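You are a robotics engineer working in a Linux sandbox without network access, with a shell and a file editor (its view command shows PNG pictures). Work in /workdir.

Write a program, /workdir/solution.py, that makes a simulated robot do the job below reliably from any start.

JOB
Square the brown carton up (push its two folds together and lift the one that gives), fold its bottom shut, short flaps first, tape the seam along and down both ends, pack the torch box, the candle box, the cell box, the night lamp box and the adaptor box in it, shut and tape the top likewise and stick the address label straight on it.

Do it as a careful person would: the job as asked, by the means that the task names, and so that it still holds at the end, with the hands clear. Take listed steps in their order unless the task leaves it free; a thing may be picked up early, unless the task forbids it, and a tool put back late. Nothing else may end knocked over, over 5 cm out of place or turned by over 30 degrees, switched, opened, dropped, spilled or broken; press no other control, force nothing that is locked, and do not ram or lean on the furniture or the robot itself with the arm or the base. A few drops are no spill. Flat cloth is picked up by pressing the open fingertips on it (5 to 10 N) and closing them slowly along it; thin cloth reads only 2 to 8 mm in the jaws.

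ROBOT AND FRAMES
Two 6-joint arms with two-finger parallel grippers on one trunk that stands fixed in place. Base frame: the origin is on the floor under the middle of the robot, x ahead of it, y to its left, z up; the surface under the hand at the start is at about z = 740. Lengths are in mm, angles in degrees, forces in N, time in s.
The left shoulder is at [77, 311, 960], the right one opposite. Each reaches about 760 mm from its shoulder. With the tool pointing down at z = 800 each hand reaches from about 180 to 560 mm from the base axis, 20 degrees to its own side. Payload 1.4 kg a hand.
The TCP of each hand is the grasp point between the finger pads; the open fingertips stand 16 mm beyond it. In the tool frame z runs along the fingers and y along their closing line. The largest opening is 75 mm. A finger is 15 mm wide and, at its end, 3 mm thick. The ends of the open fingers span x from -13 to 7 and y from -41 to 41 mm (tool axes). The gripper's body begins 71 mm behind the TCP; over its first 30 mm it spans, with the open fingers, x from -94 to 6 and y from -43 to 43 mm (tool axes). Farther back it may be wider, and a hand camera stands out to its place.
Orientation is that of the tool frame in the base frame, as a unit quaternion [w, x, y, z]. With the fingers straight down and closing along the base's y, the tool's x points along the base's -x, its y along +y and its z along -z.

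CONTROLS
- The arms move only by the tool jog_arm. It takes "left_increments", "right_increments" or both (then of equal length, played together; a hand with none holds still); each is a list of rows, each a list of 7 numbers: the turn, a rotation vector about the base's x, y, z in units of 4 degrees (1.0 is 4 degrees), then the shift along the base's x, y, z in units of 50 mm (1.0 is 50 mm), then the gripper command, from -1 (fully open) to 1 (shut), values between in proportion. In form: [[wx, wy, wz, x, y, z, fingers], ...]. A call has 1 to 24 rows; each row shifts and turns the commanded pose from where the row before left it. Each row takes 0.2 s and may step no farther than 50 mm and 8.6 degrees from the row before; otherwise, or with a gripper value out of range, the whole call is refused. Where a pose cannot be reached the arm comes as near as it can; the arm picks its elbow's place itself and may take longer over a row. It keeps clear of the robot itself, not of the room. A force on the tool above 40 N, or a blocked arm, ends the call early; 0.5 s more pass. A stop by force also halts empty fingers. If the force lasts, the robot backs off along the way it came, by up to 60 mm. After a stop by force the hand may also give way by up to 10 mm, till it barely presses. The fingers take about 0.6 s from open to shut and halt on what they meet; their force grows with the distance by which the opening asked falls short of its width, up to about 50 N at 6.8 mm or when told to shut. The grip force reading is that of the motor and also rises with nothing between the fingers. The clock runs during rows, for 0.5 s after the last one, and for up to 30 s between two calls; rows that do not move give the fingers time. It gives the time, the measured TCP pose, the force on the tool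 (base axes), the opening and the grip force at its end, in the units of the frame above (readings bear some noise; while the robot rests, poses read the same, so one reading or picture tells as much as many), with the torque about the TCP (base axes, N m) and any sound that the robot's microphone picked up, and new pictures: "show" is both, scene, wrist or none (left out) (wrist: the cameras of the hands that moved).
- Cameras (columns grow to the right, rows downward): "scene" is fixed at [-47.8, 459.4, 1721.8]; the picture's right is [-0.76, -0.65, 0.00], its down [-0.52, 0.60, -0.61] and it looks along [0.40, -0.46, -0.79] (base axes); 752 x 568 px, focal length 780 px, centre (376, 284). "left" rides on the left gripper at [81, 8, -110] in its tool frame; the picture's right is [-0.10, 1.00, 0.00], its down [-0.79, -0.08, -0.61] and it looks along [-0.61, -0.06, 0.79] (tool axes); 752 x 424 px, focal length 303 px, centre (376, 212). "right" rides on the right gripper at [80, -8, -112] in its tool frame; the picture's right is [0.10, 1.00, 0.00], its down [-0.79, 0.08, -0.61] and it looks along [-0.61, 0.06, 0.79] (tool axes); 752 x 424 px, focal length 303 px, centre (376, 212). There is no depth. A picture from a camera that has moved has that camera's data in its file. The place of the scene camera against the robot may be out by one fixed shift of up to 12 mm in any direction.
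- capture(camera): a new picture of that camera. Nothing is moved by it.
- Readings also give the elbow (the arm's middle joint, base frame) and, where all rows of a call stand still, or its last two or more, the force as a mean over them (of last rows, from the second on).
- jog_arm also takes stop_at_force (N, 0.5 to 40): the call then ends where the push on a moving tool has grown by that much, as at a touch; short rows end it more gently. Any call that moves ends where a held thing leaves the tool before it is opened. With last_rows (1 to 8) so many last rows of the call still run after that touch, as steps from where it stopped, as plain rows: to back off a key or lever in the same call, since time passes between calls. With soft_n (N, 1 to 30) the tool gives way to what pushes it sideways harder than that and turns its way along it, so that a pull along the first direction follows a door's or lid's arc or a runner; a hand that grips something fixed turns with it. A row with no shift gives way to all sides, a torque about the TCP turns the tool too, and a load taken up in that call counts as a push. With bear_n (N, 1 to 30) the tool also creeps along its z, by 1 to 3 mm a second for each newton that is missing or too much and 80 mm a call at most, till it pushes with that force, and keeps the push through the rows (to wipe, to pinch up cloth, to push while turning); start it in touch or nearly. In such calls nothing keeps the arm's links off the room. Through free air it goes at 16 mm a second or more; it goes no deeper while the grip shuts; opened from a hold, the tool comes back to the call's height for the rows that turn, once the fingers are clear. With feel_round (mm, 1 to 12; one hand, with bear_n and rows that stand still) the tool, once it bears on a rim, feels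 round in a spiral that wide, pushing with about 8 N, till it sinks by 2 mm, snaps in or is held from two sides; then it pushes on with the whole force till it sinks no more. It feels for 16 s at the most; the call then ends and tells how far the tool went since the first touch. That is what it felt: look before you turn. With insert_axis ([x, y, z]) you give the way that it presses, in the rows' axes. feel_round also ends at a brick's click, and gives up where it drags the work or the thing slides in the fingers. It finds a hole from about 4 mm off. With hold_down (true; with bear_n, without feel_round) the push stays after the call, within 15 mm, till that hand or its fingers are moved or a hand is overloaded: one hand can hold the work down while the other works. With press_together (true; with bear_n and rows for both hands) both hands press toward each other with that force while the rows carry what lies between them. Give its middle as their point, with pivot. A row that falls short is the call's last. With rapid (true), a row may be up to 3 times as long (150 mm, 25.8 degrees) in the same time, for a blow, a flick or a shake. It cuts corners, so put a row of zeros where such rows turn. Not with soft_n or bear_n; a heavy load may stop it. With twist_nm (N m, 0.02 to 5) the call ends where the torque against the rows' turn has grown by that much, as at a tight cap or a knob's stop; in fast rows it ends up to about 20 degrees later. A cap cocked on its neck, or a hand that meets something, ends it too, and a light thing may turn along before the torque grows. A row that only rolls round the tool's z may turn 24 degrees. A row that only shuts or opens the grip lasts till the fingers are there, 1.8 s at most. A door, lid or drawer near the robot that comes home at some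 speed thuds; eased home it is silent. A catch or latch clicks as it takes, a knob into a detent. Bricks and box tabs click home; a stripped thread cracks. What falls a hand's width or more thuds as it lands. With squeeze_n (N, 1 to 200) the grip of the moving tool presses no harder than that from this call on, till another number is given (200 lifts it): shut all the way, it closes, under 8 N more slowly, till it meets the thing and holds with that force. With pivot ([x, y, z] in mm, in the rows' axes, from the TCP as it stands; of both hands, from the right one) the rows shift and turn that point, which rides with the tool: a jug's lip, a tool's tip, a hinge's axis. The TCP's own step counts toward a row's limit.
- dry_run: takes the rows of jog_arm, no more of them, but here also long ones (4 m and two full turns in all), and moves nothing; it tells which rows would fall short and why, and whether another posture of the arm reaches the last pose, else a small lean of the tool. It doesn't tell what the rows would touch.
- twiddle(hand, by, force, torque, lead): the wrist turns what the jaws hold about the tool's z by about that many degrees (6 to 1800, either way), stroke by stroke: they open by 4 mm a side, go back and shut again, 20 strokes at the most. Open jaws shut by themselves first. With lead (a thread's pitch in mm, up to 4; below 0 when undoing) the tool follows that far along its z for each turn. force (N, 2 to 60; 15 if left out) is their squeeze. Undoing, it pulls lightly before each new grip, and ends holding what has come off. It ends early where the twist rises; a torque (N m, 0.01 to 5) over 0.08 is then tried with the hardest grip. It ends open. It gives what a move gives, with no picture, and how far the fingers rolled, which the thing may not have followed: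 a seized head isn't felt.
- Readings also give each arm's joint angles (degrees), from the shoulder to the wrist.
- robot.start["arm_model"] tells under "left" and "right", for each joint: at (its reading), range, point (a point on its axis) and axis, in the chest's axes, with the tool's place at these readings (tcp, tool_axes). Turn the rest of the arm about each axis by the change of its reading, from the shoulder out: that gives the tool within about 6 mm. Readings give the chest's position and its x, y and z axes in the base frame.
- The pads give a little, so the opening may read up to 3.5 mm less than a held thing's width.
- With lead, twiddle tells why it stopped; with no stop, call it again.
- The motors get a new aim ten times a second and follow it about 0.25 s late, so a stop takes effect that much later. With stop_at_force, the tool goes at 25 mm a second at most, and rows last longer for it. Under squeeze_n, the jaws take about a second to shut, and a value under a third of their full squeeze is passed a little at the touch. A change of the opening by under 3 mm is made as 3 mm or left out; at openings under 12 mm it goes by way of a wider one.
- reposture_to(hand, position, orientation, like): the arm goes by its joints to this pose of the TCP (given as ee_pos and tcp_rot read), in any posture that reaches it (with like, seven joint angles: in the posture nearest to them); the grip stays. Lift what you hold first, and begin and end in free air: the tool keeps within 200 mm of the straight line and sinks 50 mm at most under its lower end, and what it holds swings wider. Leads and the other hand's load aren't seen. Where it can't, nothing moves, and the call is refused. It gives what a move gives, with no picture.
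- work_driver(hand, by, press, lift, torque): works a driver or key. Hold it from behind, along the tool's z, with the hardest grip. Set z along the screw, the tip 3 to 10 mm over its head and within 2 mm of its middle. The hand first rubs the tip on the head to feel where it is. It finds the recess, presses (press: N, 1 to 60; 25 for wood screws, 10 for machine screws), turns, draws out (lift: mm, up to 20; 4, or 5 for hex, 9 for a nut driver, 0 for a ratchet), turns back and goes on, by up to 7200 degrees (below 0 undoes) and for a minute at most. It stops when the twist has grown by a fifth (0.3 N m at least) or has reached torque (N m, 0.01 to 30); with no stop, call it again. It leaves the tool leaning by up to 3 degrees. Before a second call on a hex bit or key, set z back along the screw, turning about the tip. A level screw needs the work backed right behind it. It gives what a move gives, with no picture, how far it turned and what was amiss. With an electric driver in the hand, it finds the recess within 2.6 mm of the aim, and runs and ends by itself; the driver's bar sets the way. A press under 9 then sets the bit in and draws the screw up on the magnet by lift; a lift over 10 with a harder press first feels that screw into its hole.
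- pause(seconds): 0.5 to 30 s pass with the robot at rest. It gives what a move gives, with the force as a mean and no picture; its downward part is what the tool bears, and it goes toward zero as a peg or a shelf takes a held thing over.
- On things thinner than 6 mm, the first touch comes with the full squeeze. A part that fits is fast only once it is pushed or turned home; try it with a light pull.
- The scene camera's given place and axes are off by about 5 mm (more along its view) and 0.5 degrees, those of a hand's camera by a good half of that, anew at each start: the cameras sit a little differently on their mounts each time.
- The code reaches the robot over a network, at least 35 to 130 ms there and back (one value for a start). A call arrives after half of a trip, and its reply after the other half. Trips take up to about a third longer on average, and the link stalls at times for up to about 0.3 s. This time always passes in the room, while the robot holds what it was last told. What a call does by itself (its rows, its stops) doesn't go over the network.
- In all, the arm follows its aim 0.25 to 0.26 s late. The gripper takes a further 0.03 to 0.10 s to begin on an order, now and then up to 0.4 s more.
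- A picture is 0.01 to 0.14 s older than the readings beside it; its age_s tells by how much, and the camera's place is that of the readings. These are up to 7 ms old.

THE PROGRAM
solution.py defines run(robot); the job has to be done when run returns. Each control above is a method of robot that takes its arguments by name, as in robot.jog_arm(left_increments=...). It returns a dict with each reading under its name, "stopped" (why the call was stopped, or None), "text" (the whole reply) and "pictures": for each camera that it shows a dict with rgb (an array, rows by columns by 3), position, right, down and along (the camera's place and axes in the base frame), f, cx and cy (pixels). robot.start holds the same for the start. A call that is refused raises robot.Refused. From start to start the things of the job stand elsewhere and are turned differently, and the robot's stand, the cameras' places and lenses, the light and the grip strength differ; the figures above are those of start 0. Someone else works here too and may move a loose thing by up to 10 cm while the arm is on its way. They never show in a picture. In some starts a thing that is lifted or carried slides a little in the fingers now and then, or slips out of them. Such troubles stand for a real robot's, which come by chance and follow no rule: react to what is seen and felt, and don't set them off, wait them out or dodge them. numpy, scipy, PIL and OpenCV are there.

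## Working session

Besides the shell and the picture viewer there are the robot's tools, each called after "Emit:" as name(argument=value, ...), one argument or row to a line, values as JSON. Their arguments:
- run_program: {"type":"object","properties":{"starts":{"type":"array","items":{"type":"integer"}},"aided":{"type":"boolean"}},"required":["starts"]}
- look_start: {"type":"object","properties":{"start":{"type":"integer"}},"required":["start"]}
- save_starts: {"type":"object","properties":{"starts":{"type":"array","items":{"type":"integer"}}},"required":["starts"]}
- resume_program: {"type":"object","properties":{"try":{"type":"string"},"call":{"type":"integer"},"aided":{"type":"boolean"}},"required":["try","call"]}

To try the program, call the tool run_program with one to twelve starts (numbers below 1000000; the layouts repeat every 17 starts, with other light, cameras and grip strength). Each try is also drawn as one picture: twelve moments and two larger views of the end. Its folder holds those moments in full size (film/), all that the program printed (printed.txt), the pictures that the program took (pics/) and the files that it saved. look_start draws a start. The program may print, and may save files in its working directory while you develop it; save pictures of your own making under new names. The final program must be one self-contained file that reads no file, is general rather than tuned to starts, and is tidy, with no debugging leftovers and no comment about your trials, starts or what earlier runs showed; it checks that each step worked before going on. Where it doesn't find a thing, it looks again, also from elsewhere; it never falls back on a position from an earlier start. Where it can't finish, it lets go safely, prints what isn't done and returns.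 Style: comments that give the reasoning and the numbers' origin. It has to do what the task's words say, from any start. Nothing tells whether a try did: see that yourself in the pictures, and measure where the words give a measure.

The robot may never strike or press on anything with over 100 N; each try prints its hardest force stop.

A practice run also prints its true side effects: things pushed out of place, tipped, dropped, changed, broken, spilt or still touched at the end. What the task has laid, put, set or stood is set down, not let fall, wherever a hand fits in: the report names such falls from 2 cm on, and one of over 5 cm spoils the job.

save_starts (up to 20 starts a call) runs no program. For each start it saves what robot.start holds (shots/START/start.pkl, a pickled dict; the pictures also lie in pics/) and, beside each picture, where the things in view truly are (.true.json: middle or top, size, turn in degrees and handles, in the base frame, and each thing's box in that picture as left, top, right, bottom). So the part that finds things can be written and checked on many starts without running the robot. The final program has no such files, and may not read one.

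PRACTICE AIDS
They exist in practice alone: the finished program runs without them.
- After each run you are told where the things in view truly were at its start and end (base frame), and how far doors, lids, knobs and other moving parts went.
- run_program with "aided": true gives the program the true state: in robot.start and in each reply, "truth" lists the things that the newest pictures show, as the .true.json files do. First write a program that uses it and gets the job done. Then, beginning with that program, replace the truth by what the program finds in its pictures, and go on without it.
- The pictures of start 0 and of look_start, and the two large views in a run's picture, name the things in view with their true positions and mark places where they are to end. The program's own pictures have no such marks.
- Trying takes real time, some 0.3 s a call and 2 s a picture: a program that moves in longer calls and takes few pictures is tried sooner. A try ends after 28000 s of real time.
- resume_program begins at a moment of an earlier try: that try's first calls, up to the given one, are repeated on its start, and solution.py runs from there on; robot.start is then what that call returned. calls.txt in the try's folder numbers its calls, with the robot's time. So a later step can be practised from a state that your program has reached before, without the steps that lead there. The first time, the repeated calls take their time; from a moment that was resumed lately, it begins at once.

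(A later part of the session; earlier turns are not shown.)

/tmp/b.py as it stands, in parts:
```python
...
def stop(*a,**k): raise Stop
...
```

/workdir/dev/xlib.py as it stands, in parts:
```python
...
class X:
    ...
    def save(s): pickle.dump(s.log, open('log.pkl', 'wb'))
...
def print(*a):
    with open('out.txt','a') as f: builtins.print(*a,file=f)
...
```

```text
truly, at the start (base frame, mm): brown carton middle [360.0, -115.0, 742.0], turned -90.0 degrees; torch box middle [267.0, 222.0, 759.0], turned -105.0 degrees; brown carton inside top [315.0, -115.0, 818.0], turned -90.0 degrees; candle box middle [271.0, 74.0, 755.0], turned 72.0 degrees; cell box middle [409.0, 175.0, 752.0], turned -121.0 degrees; night lamp box middle [531.0, 195.0, 760.0], turned 128.0 degrees; adaptor box middle [480.0, 59.0, 760.0], turned -140.0 degrees; address label middle [580.0, -360.0, 815.0], turned -90.0 degrees; brown carton back bottom flap middle [271.0, -265.0, 751.0], turned to 0.0 degrees (shut 90.0, open 0.0); brown carton front bottom flap middle [271.0, -115.0, 742.0], turned to 0.0 degrees (shut 90.0, open 0.0); brown carton left bottom flap middle [275.0, -80.0, 748.0], turned to 0.0 degrees (shut 90.0, open 0.0); brown carton left wall middle [360.0, -80.0, 748.0], turned to 2.0 degrees (shut 90.0, open 0.0); brown carton back wall middle [360.0, -265.0, 751.0], turned to 178.0 degrees (shut 90.0, open 0.0); brown carton right bottom flap middle [275.0, -300.0, 744.0], turned to -0.0 degrees (shut 90.0, open 0.0); brown carton right wall middle [360.0, -300.0, 744.0], turned to 2.0 degrees (shut 90.0, open 0.0); brown carton left top flap middle [445.0, -80.0, 748.0], turned to 0.0 degrees (shut 90.0, open 0.0)
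truly, at the end (base frame, mm): brown carton middle [411.0, -5.0, 792.0], turned 152.0 degrees; address label middle [445.0, 66.0, 845.0], turned -116.0 degrees; lantern hood middle [405.0, 530.0, 874.0], turned -90.0 degrees; leaking battery middle [325.0, 380.0, 771.0], turned -90.0 degrees; lantern globe middle [405.0, 530.0, 834.0], turned -90.0 degrees; reflector middle [405.0, 530.0, 820.0], turned -90.0 degrees; lamp unit middle [405.0, 530.0, 821.0], turned -90.0 degrees; brown carton right top flap middle [380.0, 100.0, 838.0], turned to 92.0 degrees (shut 90.0, open 0.0); screw collar middle [405.0, 530.0, 797.0], turned -90.0 degrees; brown carton back top flap middle [460.0, 99.0, 843.0], turned to 90.3 degrees (shut 90.0, open 0.0); red tape gun middle [389.0, -504.0, 769.0], turned 1.0 degrees; scrap tray middle [475.0, 365.0, 755.0], turned -93.0 degrees; brown carton right wall middle [346.0, 117.0, 792.0], turned to 87.4 degrees (shut 90.0, open 0.0); lantern base middle [405.0, 530.0, 766.0], turned -90.0 degrees; brown carton back wall middle [478.0, 133.0, 792.0], turned to 92.6 degrees (shut 90.0, open 0.0); brown carton front top flap middle [429.0, 28.0, 843.0], turned to 90.3 degrees (shut 90.0, open 0.0)
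truly, parts that move: brown carton back bottom flap turns from 90 (shut) to 0 (open) degrees: 0 at the start, -9.5 to 90.4 on the way, 90 at the end; brown carton front bottom flap turns from 90 (shut) to 0 (open) degrees: 0 at the start, -4.8 to 90.3 on the way, 90 at the end; brown carton left bottom flap turns from 90 (shut) to 0 (open) degrees: 0 at the start, 0 to 149.5 on the way, 89.7 at the end; brown carton left wall turns from 90 (shut) to 0 (open) degrees: 2 at the start, 2 to 135 on the way, 87.4 at the end; brown carton back wall turns from 90 (shut) to 0 (open) degrees: 178 at the start, 45 to 178 on the way, 92.6 at the end; brown carton right bottom flap turns from 90 (shut) to 0 (open) degrees: -0 at the start, -0.1 to 149.6 on the way, 89.7 at the end; brown carton right wall turns from 90 (shut) to 0 (open) degrees: 2 at the start, 2 to 135 on the way, 87.4 at the end; brown carton left top flap turns from 90 (shut) to 0 (open) degrees: 0 at the start, -3.2 to 100.9 on the way, 90 at the end

start 248: the program ran to its end; ended at 1300 s after 843 calls; force stops 0; side effects: none; picture: runs/087_start248/film.png
truly, at the start (base frame, mm): brown carton middle [377.0, -76.0, 742.0], turned -84.0 degrees; torch box middle [500.0, 255.0, 759.0], turned 158.0 degrees; brown carton inside top [333.0, -81.0, 818.0], turned -84.0 degrees; candle box middle [376.0, 134.0, 755.0], turned 164.0 degrees; cell box middle [605.0, 89.0, 752.0], turned -116.0 degrees; night lamp box middle [671.0, 216.0, 760.0], turned -164.0 degrees; adaptor box middle [597.0, -139.0, 760.0], turned -12.0 degrees; address label middle [677.0, -293.0, 815.0], turned -78.0 degrees; leaking battery middle [425.0, 430.0, 771.0], turned -90.0 degrees; lantern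 hood middle [505.0, 580.0, 874.0], turned -90.0 degrees; lantern globe middle [505.0, 580.0, 834.0], turned -90.0 degrees; reflector middle [505.0, 580.0, 820.0], turned -90.0 degrees; screw collar middle [505.0, 580.0, 797.0], turned -90.0 degrees; brown carton right bottom flap middle [311.0, -269.0, 744.0], turned to -0.0 degrees (shut 90.0, open 0.0); brown carton back bottom flap middle [303.0, -234.0, 751.0], turned to 0.0 degrees (shut 90.0, open 0.0); lantern base middle [505.0, 580.0, 766.0], turned -90.0 degrees
truly, at the end (base frame, mm): brown carton middle [412.0, -13.0, 792.0], turned 152.0 degrees; address label middle [450.0, 61.0, 845.0], turned -117.0 degrees; leaking battery middle [425.0, 430.0, 771.0], turned -90.0 degrees; lantern hood middle [505.0, 580.0, 874.0], turned -90.0 degrees; brown carton right top flap middle [382.0, 93.0, 837.0], turned to 93.4 degrees (shut 90.0, open 0.0); brown carton back top flap middle [462.0, 92.0, 843.0], turned to 90.3 degrees (shut 90.0, open 0.0); brown carton right wall middle [348.0, 110.0, 792.0], turned to 87.4 degrees (shut 90.0, open 0.0); lantern globe middle [505.0, 580.0, 834.0], turned -90.0 degrees; reflector middle [505.0, 580.0, 820.0], turned -90.0 degrees; lamp unit middle [505.0, 580.0, 821.0], turned -90.0 degrees; brown carton back wall middle [480.0, 125.0, 792.0], turned to 92.6 degrees (shut 90.0, open 0.0); screw collar middle [505.0, 580.0, 797.0], turned -90.0 degrees; brown carton front top flap middle [431.0, 21.0, 843.0], turned to 90.3 degrees (shut 90.0, open 0.0); scrap tray middle [575.0, 415.0, 755.0], turned -93.0 degrees; red tape gun middle [548.0, -459.0, 769.0], turned -3.0 degrees; lantern base middle [505.0, 580.0, 766.0], turned -90.0 degrees
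truly, parts that move: brown carton right bottom flap turns from 90 (shut) to 0 (open) degrees: -0 at the start, -0.3 to 150.4 on the way, 89.7 at the end; brown carton back bottom flap turns from 90 (shut) to 0 (open) degrees: 0 at the start, -18.4 to 90.4 on the way, 90 at the end; brown carton right wall turns from 90 (shut) to 0 (open) degrees: 2 at the start, 2 to 135 on the way, 87.4 at the end; brown carton back wall turns from 90 (shut) to 0 (open) degrees: 178 at the start, 45 to 178 on the way, 92.6 at the end; brown carton back top flap turns from 90 (shut) to 0 (open) degrees: 0 at the start, -1.7 to 90.4 on the way, 90.3 at the end; brown carton left bottom flap turns from 90 (shut) to 0 (open) degrees: 0 at the start, 0 to 148.6 on the way, 89.7 at the end; brown carton left wall turns from 90 (shut) to 0 (open) degrees: 2 at the start, 2 to 95.7 on the way, 87.4 at the end; brown carton left top flap turns from 90 (shut) to 0 (open) degrees: 0 at the start, -3.7 to 101 on the way, 90 at the end

start 249: the program ran to its end; ended at 1243 s after 814 calls; force stops 0; side effects: none; picture: runs/087_start249/film.png
truly, at the start (base frame, mm): brown carton middle [460.0, -15.0, 742.0], turned -90.0 degrees; torch box middle [384.0, 353.0, 759.0], turned 42.0 degrees; brown carton inside top [415.0, -15.0, 818.0], turned -90.0 degrees; candle box middle [386.0, 142.0, 755.0], turned -165.0 degrees; cell box middle [592.0, 301.0, 752.0], turned -104.0 degrees; night lamp box middle [641.0, 46.0, 760.0], turned -143.0 degrees; adaptor box middle [696.0, 241.0, 760.0], turned -77.0 degrees; address label middle [680.0, -260.0, 815.0], turned -90.0 degrees; lantern hood middle [505.0, 630.0, 874.0], turned -90.0 degrees; leaking battery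 middle [425.0, 480.0, 771.0], turned -90.0 degrees; lantern globe middle [505.0, 630.0, 834.0], turned -90.0 degrees; reflector middle [505.0, 630.0, 820.0], turned -90.0 degrees; lamp unit middle [505.0, 630.0, 821.0], turned -90.0 degrees; screw collar middle [505.0, 630.0, 797.0], turned -90.0 degrees; brown carton back bottom flap middle [371.0, -165.0, 751.0], turned to 0.0 degrees (shut 90.0, open 0.0); brown carton front bottom flap middle [371.0, -15.0, 742.0], turned to 0.0 degrees (shut 90.0, open 0.0)
truly, at the end (base frame, mm): brown carton middle [402.0, 3.0, 792.0], turned 156.0 degrees; address label middle [438.0, 78.0, 845.0], turned -111.0 degrees; brown carton right top flap middle [363.0, 105.0, 839.0], turned to 90.0 degrees (shut 90.0, open 0.0); brown carton back top flap middle [443.0, 111.0, 843.0], turned to 90.3 degrees (shut 90.0, open 0.0); leaking battery middle [425.0, 480.0, 771.0], turned -90.0 degrees; brown carton right wall middle [328.0, 119.0, 792.0], turned to 87.6 degrees (shut 90.0, open 0.0); red tape gun middle [487.0, -399.0, 769.0], turned 2.0 degrees; brown carton back wall middle [458.0, 146.0, 792.0], turned to 92.4 degrees (shut 90.0, open 0.0); brown carton front top flap middle [418.0, 38.0, 843.0], turned to 90.2 degrees (shut 90.0, open 0.0); lantern hood middle [505.0, 630.0, 874.0], turned -90.0 degrees; lantern globe middle [505.0, 630.0, 834.0], turned -90.0 degrees; brown carton left top flap middle [497.0, 43.0, 839.0], turned to 89.9 degrees (shut 90.0, open 0.0); reflector middle [505.0, 630.0, 820.0], turned -90.0 degrees; lamp unit middle [505.0, 630.0, 821.0], turned -90.0 degrees; scrap tray middle [575.0, 465.0, 755.0], turned -93.0 degrees
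truly, parts that move: brown carton back bottom flap turns from 90 (shut) to 0 (open) degrees: 0 at the start, -16.9 to 90.4 on the way, 90 at the end; brown carton front bottom flap turns from 90 (shut) to 0 (open) degrees: 0 at the start, -22.5 to 90.3 on the way, 90 at the end; brown carton left bottom flap turns from 90 (shut) to 0 (open) degrees: 0 at the start, 0 to 150.6 on the way, 89.7 at the end; brown carton right bottom flap turns from 90 (shut) to 0 (open) degrees: -0 at the start, -0.3 to 145.8 on the way, 89.7 at the end; brown carton back wall turns from 90 (shut) to 0 (open) degrees: 178 at the start, 45 to 178 on the way, 92.4 at the end; brown carton left wall turns from 90 (shut) to 0 (open) degrees: 2 at the start, 2 to 96.2 on the way, 87.6 at the end; brown carton right wall turns from 90 (shut) to 0 (open) degrees: 2 at the start, 2 to 135 on the way, 87.6 at the end; brown carton right top flap turns from 90 (shut) to 0 (open) degrees: -0 at the start, -0 to 149.5 on the way, 90 at the end

start 251: the program ran to its end; ended at 1299 s after 803 calls; force stops 0; side effects: none; picture: runs/087_start251/film.png
truly, at the start (base frame, mm): brown carton middle [467.0, -44.0, 742.0], turned -91.0 degrees; torch box middle [662.0, 233.0, 759.0], turned 159.0 degrees; brown carton inside top [423.0, -44.0, 818.0], turned -91.0 degrees; candle box middle [392.0, 127.0, 755.0], turned 15.0 degrees; cell box middle [527.0, 170.0, 752.0], turned 144.0 degrees; night lamp box middle [673.0, -106.0, 760.0], turned -136.0 degrees; adaptor box middle [666.0, 48.0, 760.0], turned -83.0 degrees; address label middle [648.0, -293.0, 815.0], turned -83.0 degrees; lantern hood middle [505.0, 580.0, 874.0], turned -90.0 degrees; leaking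 battery middle [425.0, 430.0, 771.0], turned -90.0 degrees; lantern globe middle [505.0, 580.0, 834.0], turned -90.0 degrees; reflector middle [505.0, 580.0, 820.0], turned -90.0 degrees; lamp unit middle [505.0, 580.0, 821.0], turned -90.0 degrees; screw collar middle [505.0, 580.0, 797.0], turned -90.0 degrees; brown carton back bottom flap middle [376.0, -193.0, 751.0], turned to 0.0 degrees (shut 90.0, open 0.0); lantern base middle [505.0, 580.0, 766.0], turned -90.0 degrees
truly, at the end (base frame, mm): brown carton middle [426.0, -20.0, 792.0], turned 146.0 degrees; address label middle [471.0, 52.0, 845.0], turned -123.0 degrees; leaking battery middle [425.0, 430.0, 771.0], turned -90.0 degrees; lantern hood middle [505.0, 580.0, 874.0], turned -90.0 degrees; brown carton right top flap middle [405.0, 88.0, 837.0], turned to 93.5 degrees (shut 90.0, open 0.0); brown carton right wall middle [373.0, 108.0, 792.0], turned to 87.4 degrees (shut 90.0, open 0.0); lantern globe middle [505.0, 580.0, 834.0], turned -90.0 degrees; brown carton back top flap middle [485.0, 80.0, 843.0], turned to 90.3 degrees (shut 90.0, open 0.0); red tape gun middle [471.0, -475.0, 769.0], turned -8.0 degrees; reflector middle [505.0, 580.0, 820.0], turned -90.0 degrees; lamp unit middle [505.0, 580.0, 821.0], turned -90.0 degrees; screw collar middle [505.0, 580.0, 797.0], turned -90.0 degrees; brown carton back wall middle [506.0, 112.0, 792.0], turned to 92.6 degrees (shut 90.0, open 0.0); scrap tray middle [575.0, 415.0, 755.0], turned -93.0 degrees; brown carton front top flap middle [447.0, 12.0, 843.0], turned to 90.3 degrees (shut 90.0, open 0.0); lantern base middle [505.0, 580.0, 766.0], turned -90.0 degrees
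truly, parts that move: brown carton back bottom flap turns from 90 (shut) to 0 (open) degrees: 0 at the start, -15.3 to 90.4 on the way, 90.2 at the end; brown carton right bottom flap turns from 90 (shut) to 0 (open) degrees: -0 at the start, -0.2 to 146 on the way, 89.7 at the end; brown carton front bottom flap turns from 90 (shut) to 0 (open) degrees: 0 at the start, -16.4 to 90.4 on the way, 90 at the end; brown carton left bottom flap turns from 90 (shut) to 0 (open) degrees: 0 at the start, -0.1 to 151.9 on the way, 89.7 at the end; brown carton back wall turns from 90 (shut) to 0 (open) degrees: 178 at the start, 45 to 178 on the way, 92.6 at the end; brown carton right wall turns from 90 (shut) to 0 (open) degrees: 2 at the start, 2 to 135 on the way, 87.4 at the end; brown carton left wall turns from 90 (shut) to 0 (open) degrees: 2 at the start, 2 to 135 on the way, 87.4 at the end; brown carton left top flap turns from 90 (shut) to 0 (open) degrees: 0 at the start, -3.6 to 101 on the way, 90 at the end

start 252: the program ran to its end; ended at 1268 s after 804 calls; force stops 0; side effects: none; picture: runs/087_start252/film.png
truly, at the start (base frame, mm): brown carton middle [402.0, -146.0, 742.0], turned -76.0 degrees; torch box middle [368.0, 253.0, 759.0], turned -65.0 degrees; brown carton inside top [359.0, -157.0, 818.0], turned -76.0 degrees; candle box middle [340.0, 99.0, 755.0], turned -108.0 degrees; cell box middle [467.0, 59.0, 752.0], turned 74.0 degrees; night lamp box middle [583.0, 125.0, 760.0], turned -64.0 degrees; adaptor box middle [621.0, -159.0, 760.0], turned 144.0 degrees; address label middle [704.0, -354.0, 815.0], turned -98.0 degrees; brown carton front bottom flap middle [316.0, -168.0, 742.0], turned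 to 0.0 degrees (shut 90.0, open 0.0); brown carton left bottom flap middle [311.0, -133.0, 748.0], turned to 0.0 degrees (shut 90.0, open 0.0); brown carton left wall middle [393.0, -112.0, 748.0], turned to 2.0 degrees (shut 90.0, open 0.0); brown carton back bottom flap middle [352.0, -313.0, 751.0], turned to 0.0 degrees (shut 90.0, open 0.0); leaking battery middle [425.0, 380.0, 771.0], turned -90.0 degrees; brown carton back wall middle [438.0, -292.0, 751.0], turned to 178.0 degrees (shut 90.0, open 0.0); lantern hood middle [505.0, 530.0, 874.0], turned -90.0 degrees; brown carton right bottom flap middle [364.0, -346.0, 744.0], turned to -0.0 degrees (shut 90.0, open 0.0)
truly, at the end (base frame, mm): brown carton middle [393.0, -30.0, 792.0], turned 149.0 degrees; address label middle [432.0, 43.0, 845.0], turned -119.0 degrees; lantern hood middle [505.0, 530.0, 874.0], turned -90.0 degrees; leaking battery middle [425.0, 380.0, 771.0], turned -90.0 degrees; lantern globe middle [505.0, 530.0, 834.0], turned -90.0 degrees; brown carton right top flap middle [368.0, 77.0, 839.0], turned to 90.0 degrees (shut 90.0, open 0.0); reflector middle [505.0, 530.0, 820.0], turned -90.0 degrees; lamp unit middle [505.0, 530.0, 821.0], turned -90.0 degrees; brown carton back top flap middle [448.0, 72.0, 843.0], turned to 90.3 degrees (shut 90.0, open 0.0); screw collar middle [505.0, 530.0, 797.0], turned -90.0 degrees; brown carton right wall middle [335.0, 95.0, 792.0], turned to 87.9 degrees (shut 90.0, open 0.0); brown carton back wall middle [468.0, 105.0, 792.0], turned to 92.1 degrees (shut 90.0, open 0.0); lantern base middle [505.0, 530.0, 766.0], turned -90.0 degrees; red tape gun middle [490.0, -531.0, 769.0], turned 0.0 degrees; scrap tray middle [575.0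, 365.0, 755.0], turned -93.0 degrees; brown carton front top flap middle [413.0, 3.0, 843.0], turned to 90.2 degrees (shut 90.0, open 0.0)
truly, parts that move: brown carton front bottom flap turns from 90 (shut) to 0 (open) degrees: 0 at the start, -13.3 to 90.4 on the way, 90 at the end; brown carton left bottom flap turns from 90 (shut) to 0 (open) degrees: 0 at the start, 0 to 153 on the way, 89.7 at the end; brown carton left wall turns from 90 (shut) to 0 (open) degrees: 2 at the start, 2 to 135 on the way, 87.9 at the end; brown carton back bottom flap turns from 90 (shut) to 0 (open) degrees: 0 at the start, -17.6 to 90.4 on the way, 90 at the end; brown carton back wall turns from 90 (shut) to 0 (open) degrees: 178 at the start, 45 to 178 on the way, 92.1 at the end; brown carton right bottom flap turns from 90 (shut) to 0 (open) degrees: -0 at the start, -0 to 146.6 on the way, 89.7 at the end; brown carton right wall turns from 90 (shut) to 0 (open) degrees: 2 at the start, 2 to 135 on the way, 87.9 at the end; brown carton left top flap turns from 90 (shut) to 0 (open) degrees: 0 at the start, -4.7 to 100.8 on the way, 89.9 at the end

start 254: the program ran to its end; ended at 1585 s after 967 calls; force stops 0; side effects: none; picture: runs/087_start254/film.png
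truly, at the start (base frame, mm): brown carton middle [510.0, -115.0, 742.0], turned -90.0 degrees; torch box middle [398.0, 259.0, 759.0], turned 34.0 degrees; brown carton inside top [465.0, -115.0, 818.0], turned -90.0 degrees; candle box middle [586.0, 135.0, 755.0], turned -74.0 degrees; cell box middle [710.0, 148.0, 752.0], turned -31.0 degrees; night lamp box middle [556.0, 259.0, 760.0], turned 3.0 degrees; adaptor box middle [691.0, -37.0, 760.0], turned -101.0 degrees; address label middle [730.0, -360.0, 815.0], turned -90.0 degrees; brown carton front bottom flap middle [421.0, -115.0, 742.0], turned to 0.0 degrees (shut 90.0, open 0.0); brown carton left bottom flap middle [425.0, -80.0, 748.0], turned to 0.0 degrees (shut 90.0, open 0.0); leaking battery middle [475.0, 380.0, 771.0], turned -90.0 degrees; brown carton back bottom flap middle [421.0, -265.0, 751.0], turned to 0.0 degrees (shut 90.0, open 0.0); lantern hood middle [555.0, 530.0, 874.0], turned -90.0 degrees; lantern globe middle [555.0, 530.0, 834.0], turned -90.0 degrees; brown carton left wall middle [510.0, -80.0, 748.0], turned to 2.0 degrees (shut 90.0, open 0.0); reflector middle [555.0, 530.0, 820.0], turned -90.0 degrees
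truly, at the end (base frame, mm): brown carton middle [421.0, 41.0, 792.0], turned 156.0 degrees; address label middle [447.0, 121.0, 845.0], turned -114.0 degrees; brown carton right top flap middle [382.0, 144.0, 836.0], turned to 94.3 degrees (shut 90.0, open 0.0); brown carton back top flap middle [461.0, 150.0, 843.0], turned to 90.3 degrees (shut 90.0, open 0.0); brown carton right wall middle [346.0, 158.0, 792.0], turned to 87.4 degrees (shut 90.0, open 0.0); leaking battery middle [475.0, 380.0, 771.0], turned -90.0 degrees; brown carton back wall middle [477.0, 184.0, 792.0], turned to 92.6 degrees (shut 90.0, open 0.0); lantern hood middle [555.0, 530.0, 874.0], turned -90.0 degrees; brown carton front top flap middle [436.0, 76.0, 843.0], turned to 90.3 degrees (shut 90.0, open 0.0); lantern globe middle [555.0, 530.0, 834.0], turned -90.0 degrees; reflector middle [555.0, 530.0, 820.0], turned -90.0 degrees; lamp unit middle [555.0, 530.0, 821.0], turned -90.0 degrees; brown carton left top flap middle [516.0, 82.0, 839.0], turned to 90.0 degrees (shut 90.0, open 0.0); screw collar middle [555.0, 530.0, 797.0], turned -90.0 degrees; red tape gun middle [539.0, -500.0, 769.0], turned 2.0 degrees
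truly, parts that move: brown carton front bottom flap turns from 90 (shut) to 0 (open) degrees: 0 at the start, -3.7 to 90.3 on the way, 90 at the end; brown carton left bottom flap turns from 90 (shut) to 0 (open) degrees: 0 at the start, 0 to 147.2 on the way, 89.7 at the end; brown carton back bottom flap turns from 90 (shut) to 0 (open) degrees: 0 at the start, -6.4 to 90.3 on the way, 90 at the end; brown carton left wall turns from 90 (shut) to 0 (open) degrees: 2 at the start, 2 to 100.3 on the way, 87.4 at the end; brown carton back wall turns from 90 (shut) to 0 (open) degrees: 178 at the start, 45 to 178 on the way, 92.6 at the end; brown carton left top flap turns from 90 (shut) to 0 (open) degrees: 0 at the start, -6.6 to 100.9 on the way, 90 at the end; brown carton back top flap turns from 90 (shut) to 0 (open) degrees: 0 at the start, -14.2 to 90.4 on the way, 90.3 at the end; brown carton front top flap turns from 90 (shut) to 0 (open) degrees: 0 at the start, -22.4 to 90.3 on the way, 90.3 at the end
```

```bash
cd /workdir
ls runs/087_start239 runs/087_start239/film; ls runs/087_start239/pics | wc -l; head -5 runs/087_start239/calls.txt | cut -c1-200; grep -n -i "left the tool\|thud\|force" runs/087_start239/calls.txt | cut -c1-200 | head
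```

```text
runs/087_start239:
calls.txt
film
film.png
pics
printed.txt
solution.py

runs/087_start239/film:
00_0s.png
01_162s.png
02_412s.png
03_667s.png
04_832s.png
05_950s.png
06_1041s.png
07_1127s.png
08_1187s.png
09_1233s.png
10_1274s.png
11_1310s.png
382
1 0.8 s reposture_to
2 1.6 s reposture_to
3 3.8 s jog_arm
4 6.4 s jog_arm
5 8.6 s jog_arm
```

View /workdir/runs/087_start239/film.png

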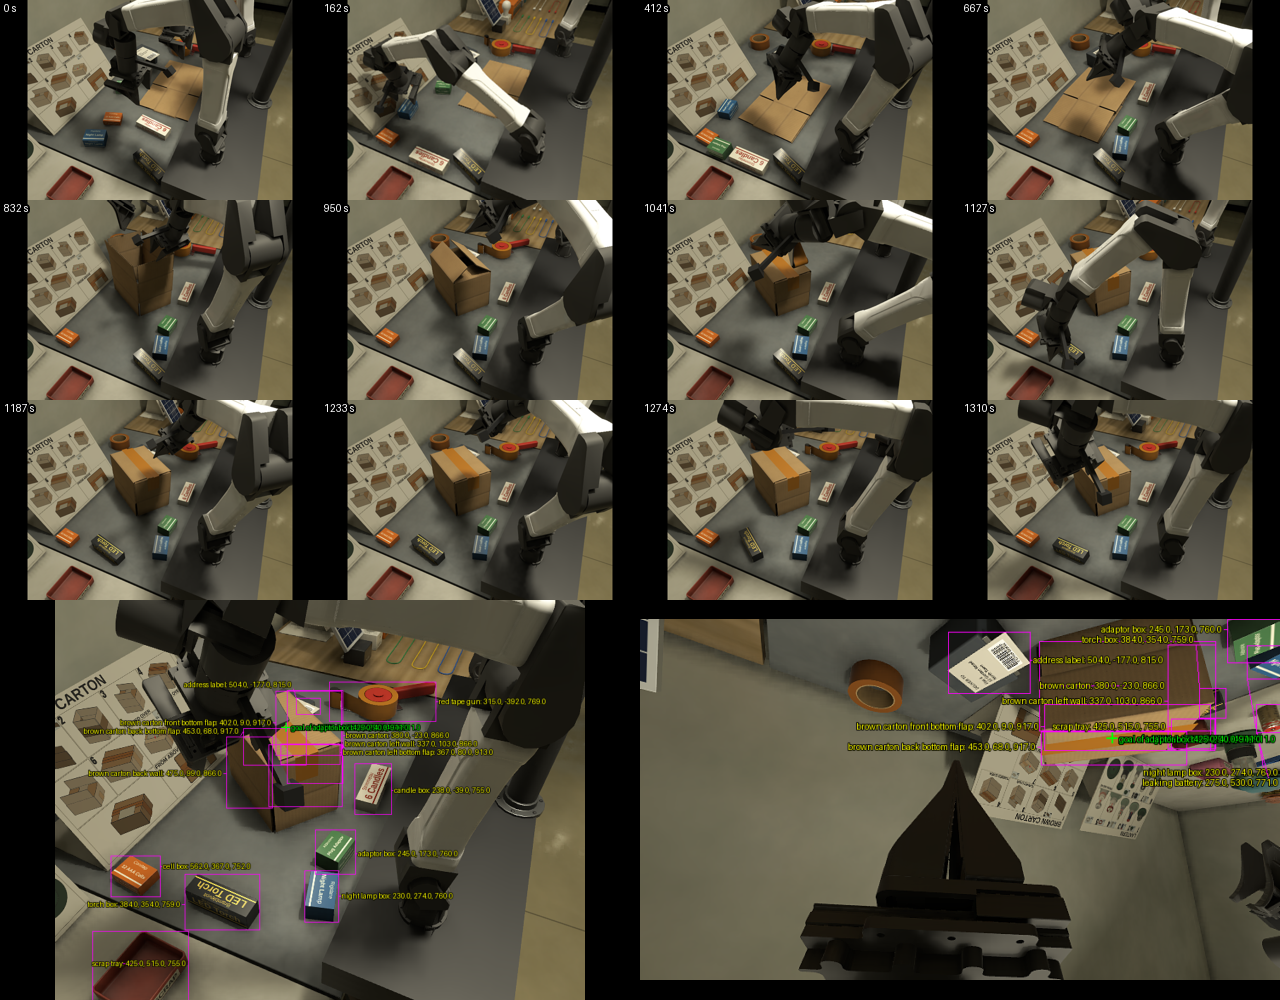

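```bash
cd /workdir; awk '$2>1040 && $2<1130' runs/087_start239/calls.txt | awk '{printf "%s:%s:%s ", $1,$2,substr($4,1,3)}'; echo; ls runs/087_start239/pics | grep png | tr '\n' ' ' | cut -c1800-; cat runs/087_start239/pics/$(ls runs/087_start239/pics | grep json | sed -n 140p) | tr -d '\n ' | cut -c1-600; echo; sed -n '/    def glance/,/    def shows/p;/    def look(/,/    def drag/p' src/g_*; grep -n "def carton_freedom" -A12 src/*
```

```text
610:1040.7:jog 611:1040.7:cap 612:1040.8:cap 613:1045.8:jog 614:1045.9:cap 615:1046.0:cap 616:1049.3:jog 617:1056.8:jog 618:1059.7:jog 619:1060.9:jog 620:1061.7:jog 621:1062.5:jog 622:1063.3:jog 623:1064.5:jog 624:1065.5:jog 625:1067.5:jog 626:1069.1:jog 627:1071.4:jog 628:1076.9:jog 629:1078.3:jog 630:1078.4:cap 631:1078.5:cap 632:1078.6:cap 633:1083.3:jog 634:1085.8:jog 635:1085.9:cap 636:1086.0:cap 637:1091.5:jog 638:1091.6:cap 639:1091.7:cap 640:1093.2:jog 641:1096.6:jog 642:1098.0:jog 643:1100.0:jog 644:1101.2:jog 645:1102.0:jog 646:1103.4:jog 647:1104.8:jog 648:1106.4:jog 649:1110.8:jog 650:1112.2:jog 651:1114.4:jog 652:1117.7:jog 653:1120.2:jog 654:1120.3:cap 655:1120.4:cap 656:1120.5:cap 657:1123.7:jog 658:1126.7:jog 659:1126.8:cap 660:1126.9:cap 
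g 594_scene.png 602_left.png 603_scene.png 606_left.png 607_right.png 608_scene.png 611_left.png 612_right.png 613_scene.png 651_left.png 652_scene.png 654_left.png 655_scene.png 670_left.png 671_right.png 672_scene.png 675_left.png 676_scene.png 678_left.png 679_scene.png 694_left.png 695_right.png 696_scene.png 699_left.png 700_scene.png 706_left.png 707_right.png 708_scene.png 711_left.png 712_scene.png 718_left.png 719_right.png 720_scene.png 723_left.png 724_scene.png 730_left.png 731_right.png 732_scene.png 735_left.png 736_scene.png 742_left.png 743_right.png 744_scene.png 747_left.png 748_scene.png 754_left.png 755_right.png 756_scene.png 759_left.png 760_scene.png 762_left.png 763_scene.png 778_left.png 779_right.png 780_scene.png 783_left.png 784_scene.png 786_left.png 787_scene.png 
{"position":[513.5,-157.0,1029.5],"right":[-0.7979,0.5642,-0.2123],"down":[-0.4955,-0.4134,0.764],"along":[0.3433,0.7147,0.6094],"f":303.3,"cx":376.0,"cy":212.0,"age_s":0.103}

    def glance(self, name, cameras, freedom=SLIDES, guesses=(), reach=130, turn=45):
        """Measure a thing from where the cameras are now. False if it doesn't show well enough."""
        views = [self.view(camera) for camera in cameras]
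        thing = self.locate(name, [self.things[name], *guesses], views, freedom, reach, turn)
        if name == "carton" and freedom[7] >= 10:
            others = self.blocks(name, "table") + self.carried()
            thing, = fit([find_flaps(thing, views)], [freedom], views, others, (7, 4))
        good = thing.proof > PROVEN and thing.doubt[:2].max() < 3
        judge(self, name, thing)  # DEBUG
        if good:
            self.things[name] = thing
        return good

    def shows(self, colour, points, cameras):
    def look(self, name, hands, freedom=SLIDES, guesses=(), elsewhere=False):
        """Go and measure a thing. If it isn't where it should be, look from elsewhere and wider."""
        thing, hiding = self.things[name], self.blocks(name, "table")
        points = np.random.default_rng(0).permutation(corners(thing.blocks()))[:24]
        distance = 160 + 0.7 * norm(np.ptp(points, axis=0))
        for again in range(4):
            for hand in hands:
                self.face(hand, points, hiding, distance + 50 * again, elsewhere or again > 0)
            shapes = [*guesses, *thing.tumbled()] if again else guesses
            leaning = np.pad(again * vec(0, 0, 2, 3, 3), (0, len(freedom) - 5))
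            if self.glance(name, (*hands, "scene"), freedom + leaning, shapes, 130 + 60 * again**2, 45 + 45 * again):
                return self.things[name]
        raise Trouble("the %s can't be found" % name)

    def drag(self, name):
src/g_watch.py:17:def carton_freedom(corner=6.0, flaps=6.0, tilt=0.7):
src/g_watch.py-18-    """Like SLIDES, with the degrees by which its corner and its upper flaps may be out."""
src/g_watch.py-19-    return np.r_[50, 50, 2 * tilt, tilt, tilt, 20, corner, np.broadcast_to(flaps, 4), [4 * tilt] * 4]
src/g_watch.py-20-
src/g_watch.py-21-
src/g_watch.py-22-FLAT = carton_freedom(0, 0, 0)
src/g_watch.py-23-
src/g_watch.py-24-
src/g_watch.py-25-class Watcher(Planner):
src/g_watch.py-26-    """A planner that learns from pictures where the things are."""
src/g_watch.py-27-
src/g_watch.py-28-    def __init__(self, robot):
src/g_watch.py-29-        super().__init__(robot)
```

```bash
cd /workdir; sed -n '/^def tape_seam/,$p' src/i_*; sed -n '/^def park_gun/,/^def /p' src/i_* | head -40; sed -n 205,215p src/d_*
```

```text
def tape_seam(bot, attempt):
    """Lay a strip, and see that it holds the flaps shut. If it would not stick, the true gun may
    be tilted; so later strips are laid with a little tilt either way."""
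    def long_flaps(elsewhere=False):
        carton = bot.things["carton"]
        guesses = [carton.folded((LEFT, RIGHT), angle) for angle in (KEPT * SHUT, 90)]
        return bot.look("carton", ["left"], carton_freedom(3, 10), guesses, elsewhere).flaps[UPPER, [LEFT, RIGHT]]

    back_to_work(bot, attempt)
    take_gun(bot)
    long_flaps()
    if not Stroke(bot, (0, 0, 2.5, -2.5)[attempt % 4]).run():
        raise Trouble("the tape has a gap")
    # From one place, something brown behind the carton may pass for a flap that stands up.
    if long_flaps().min() < 70 and long_flaps(elsewhere=True).min() < 70:
        raise Trouble("the tape does not hold the flaps")
    bot.rest("left")


def park_gun(bot, attempt):
    """Lay the gun down out of the way, where both of its grips can be taken."""
    if bot.arm["right"].held:
        row = choose(lambda rows: parking_risk(bot, lying_at(rows)), *PARKING, "lay the gun down", 900)
        put_gun(bot, lying_at(row))
    else:
        find_gun(bot, lambda pose: parking_risk(bot, pose, ()) < 0.5)


def return_gun(bot, attempt):
        other.flaps[UPPER, list(sides)] = angle
        return other

    def tumbled(self):
        tipped = [self.pose @ turn(angle) for turn in (rx, ry) for angle in (90, -90)]
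        return [self.folded((LEFT, RIGHT), 10)] + [self.but(pose=grounded(self, pose)) for pose in tipped
                                                   if abs(pose[2, 2] + self.pose[2, 2] - 1) < 0.5]


def grounded(thing, pose):
    """The pose, raised or lowered until the thing just touches the table."""
```

```bash
cd /workdir; grep -n "carton_freedom(" src/* | cut -c1-170; sed -n '/^def find_flaps/,/^def /p' src/f_*; grep -n "NEAR.*=" src/d_*; python - <<'E'
from PIL import Image
import glob
fs=[f for f in sorted(glob.glob('/workdir/runs/087_start239/pics/*.png')) if 650<=int(f.split('/')[-1][:3])<=672]
print([f.split('/')[-1] for f in fs])
W=Image.new('RGB',(1504,1000))
ims=[Image.open(f) for f in fs[:4]]
for i,im in enumerate(ims): W.paste(im,((i//2)*752,(i%2)*428))
W.resize((1128,750)).save('/tmp/m.png')
E
```

```text
src/g_watch.py:17:def carton_freedom(corner=6.0, flaps=6.0, tilt=0.7):
src/g_watch.py:22:FLAT = carton_freedom(0, 0, 0)
src/g_watch.py:217:        if self.glance("carton", CAMERA_ERRORS, carton_freedom(1, 2)):
src/h_carton.py:150:    return bot.look("carton", HANDS, carton_freedom(15, 0, 0), guesses)
src/h_carton.py:426:    if bot.look("carton", HANDS, carton_freedom(3, 2), [carton]).pose[2, 2] > 0.5:
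src/h_carton.py:442:        bot.look("carton", HANDS, carton_freedom())
src/h_carton.py:449:    carton = bot.look("carton", HANDS, carton_freedom(3, 15)) if attempt else bot.things["carton"]
src/h_carton.py:455:            carton = bot.look("carton", HANDS, carton_freedom(3, 15))
src/h_carton.py:463:        bot.look("carton", HANDS, carton_freedom())
src/h_carton.py:469:    if bot.look("carton", HANDS, carton_freedom(3, 2)).flaps[UPPER].min() > 45:
src/h_carton.py:633:        bot.look("carton", HANDS, carton_freedom(3, 15))
src/h_carton.py:655:    if bot.look("carton", HANDS, carton_freedom(3, 15)).flaps[UPPER].min() < 38:
src/h_carton.py:671:        carton = bot.look("carton", HANDS, carton_freedom(flaps=15))
src/h_carton.py:713:        bot.look("carton", HANDS, carton_freedom(3, 15))
src/i_tape.py:321:        return bot.look("carton", ["left"], carton_freedom(3, 10), guesses, elsewhere).flaps[UPPER, [LEFT, RIGHT]]
src/j_pack.py:188:    bot.look("carton", HANDS, carton_freedom(3, 15))
src/j_pack.py:272:    if not bot.glance("carton", CAMERA_ERRORS, carton_freedom(1, 3, 0)):
src/j_pack.py:273:        bot.look("carton", ["right"], carton_freedom(1, 10, 0))
src/k_label.py:40:    top = levelled(bot.look("carton", HANDS, carton_freedom(3, 2)).pose) @ raised(TOP)
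src/k_label.py:73:        bot.look("carton", ["left"], carton_freedom(3, 2))
src/k_label.py:103:    label, carton = bot.look("label", ["left"]), bot.look("carton", ["left"], carton_freedom(1, 1))
def find_flaps(carton, views):
    """The carton with its upper flaps turned to cover most brown and least else. Its outline
    would fit just as well with a flap taken for shut that truly stands up."""
    gains = [np.minimum(view.map_of("brown"), (0.4, 1)) @ (2.5, -0.5) for view in views]

    def merit(guess):
        total = -2 * np.abs(guess.flaps - carton.flaps).sum()     # a few pixels prove nothing
        for view, gain in zip(views, gains):
            covered = np.zeros(gain.shape, np.uint8)
            for panel in np.int32(np.round(view.project(corners(guess.blocks())) / 2)).reshape(-1, 8, 2):
                cv2.fillConvexPoly(covered, cv2.convexHull(panel), 1)
            total += gain[covered > 0].sum()
        return total

    best = carton
    for side in (LEFT, RIGHT, FAR, NEAR):
        best = max([best] + [best.folded([side], angle) for angle in range(-40, 91, 10)], key=merit)
    return best


class Outline:
    """Points on the outline of a thing in one view, and the edges that cross near each."""

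    def __init__(self, thing, view, others, reach):
        self.view, eye, looks = view, origin(view.pose), thing.looks()
        rows = []       # (frame's number, point, tangent, outward) in that frame
        for number, (colour, (pose, half)) in enumerate(looks):
            seen_from = place(inverse(pose), eye)
            for along, a, b, i, j in [(k, (k + 1) % 3, (k + 2) % 3, i, j)
                                      for k in range(3) for i in (-1, 1) for j in (-1, 1)]:
                # An edge is on the outline where just one of its two faces is turned to the camera.
                if colour and half[along] > 5 and (i * seen_from[a] > half[a]) != (j * seen_from[b] > half[b]):
                    tangent, outward = np.eye(3)[along], i * np.eye(3)[a] + j * np.eye(3)[b]
                    for t in np.linspace(3 - half[along], half[along] - 3, int(2 + half[along] ** 0.6)):
                        rows.append(np.r_[number, outward * half + t * tangent, tangent, outward])
        for middle, radius in thing.rims:
            if place(inverse(thing.pose), eye)[2] > middle[2] + 20:
                for turned in rz(np.linspace(0, 360, int(6 + radius / 2), endpoint=False)):
                    rows.append(np.r_[-1, middle + radius * turned[:3, 0], turned[:3, 1], turned[:3, 0]])
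        rows = np.reshape(rows, (-1, 10))
        self.numbers, self.local = rows[:, 0].astype(int), rows[:, 1:4]
        frames, points = self.frames(thing)[self.numbers], self.points(self.frames(thing))
        across = unit(np.cross(points - eye, rotate(frames, rows[:, 4:7])))
        across *= np.sign((across * rotate(frames, rows[:, 7:])).sum(-1))[:, None]

        def behind(step, blocks):
            return depth_along(eye, unit(points + step * across - eye), blocks) - norm(points - eye)

        # An edge in front of the thing itself counts if it stands well off it, and off the outline.
        close, wide = (behind(step, [b for _, b in looks]) for step in (0.7, 7))
        outer = np.isinf(close) & (self.numbers >= 0)
        inner = (close > 12) & (wide > 12) & np.isfinite(wide) | (self.numbers < 0)
        pixels = view.project(points)
        tangents = unit(view.project(points + rotate(frames, rows[:, 4:7])) - pixels)
        normals = tangents[:, ::-1] * (1, -1)
        normals *= np.sign(((view.project(points + across) - pixels) * normals).sum(-1))[:, None]
        keep = (outer & np.isinf(wide) | inner & ~outer) & (behind(1, others) > -3)
        keep &= sample(view.free, pixels[:, None] + normals[:, None] * [[-4], [4]]).min(-1) > 0.99
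        self.numbers, self.local, self.pixels, self.normals = (
            a[keep] for a in (self.numbers, self.local, pixels, normals))
        if keep.any():
            self.scan(tangents[keep], outer[keep], np.array([c for c, _ in looks])[self.numbers],
                      int(3 + reach * view.focal / norm(points - eye).mean()), min(0.4, 2 / reach))

    def scan(self, tangents, outer, colours, reach, stray):
        """Across each point: where the picture changes most (`at`, in pixels) and how clearly.

        An edge where the thing's colour does not end counts by `stray` only."""
        steps = np.arange(-reach - 3, reach + 4)
        line = self.pixels[:, None] + self.normals[:, None] * steps[:, None]
        rgb = sum(sample(self.view.rgb, line + t * tangents[:, None]) for t in (-2, 0, 2)) / 3
        shades = shades_of(rgb)
        change = norm(rgb[:, 2:] - rgb[:, :-2])
        before, here, after = change[:, 1:-3], change[:, 2:-2], change[:, 3:-1]
        self.at = steps[3:-3] + 0.5 * (after - before) / np.maximum(2 * here - before - after, 1e-6)
        # Brightness counts for less than colour, since shadows change it too.
        contrast = norm((shades[:, 4:-2] - shades[:, 2:-4]) * (1, 1, 0.4))
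        free = sample(self.view.free, line) > 0.99
        self.clear = (here >= before) * (here > after) * free[:, :-6] * free[:, 6:] / (1 + 0.01 / (contrast**2 + 1e-9))
        for colour in set(colours[outer]):
            has = self.view.colour(colour, rgb)
            right = outer & (colours == colour)
            self.clear[right] *= (stray + 1.2 * has[:, :-6] * (1 - has[:, 6:]))[right]
            if colour == "black":   # its yellow print shows better than its edges, but lies within them
                beyond = np.maximum.accumulate(self.view.colour("yellow", rgb)[:, ::-1], 1)[:, ::-1]
                self.clear[right] *= 1 - beyond[right, 6:]

    @staticmethod
    def frames(thing):
        return np.array([pose for _, (pose, _) in thing.looks()] + [thing.pose])

    def points(self, frames):
        return place(frames[self.numbers], self.local)

    def offsets(self, frames, pose):
        """By how many pixels the points move outward, with the thing and the camera placed so."""
        return ((self.view.project(self.points(frames), pose) - self.pixels) * self.normals).sum(-1)

    def match(self, offsets, blur):
        """The edge that each point is drawn to, and how surely (0 to 1) there is one."""
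        pull = self.clear * np.exp(-0.5 * np.minimum(((self.at - offsets[:, None]) / blur) ** 2, 50))
        total = pull.sum(-1) + 1e-9
        return (pull * self.at).sum(-1) / total, total / (total + 0.15)


def fit_once(things, freedoms, views, others, reach, calibrate):
7:FAR, LEFT, NEAR, RIGHT = range(4)       # the carton's sides, counted round its z from its +x
['651_left.png', '652_scene.png', '654_left.png', '655_scene.png', '670_left.png', '671_right.png', '672_scene.png']
```

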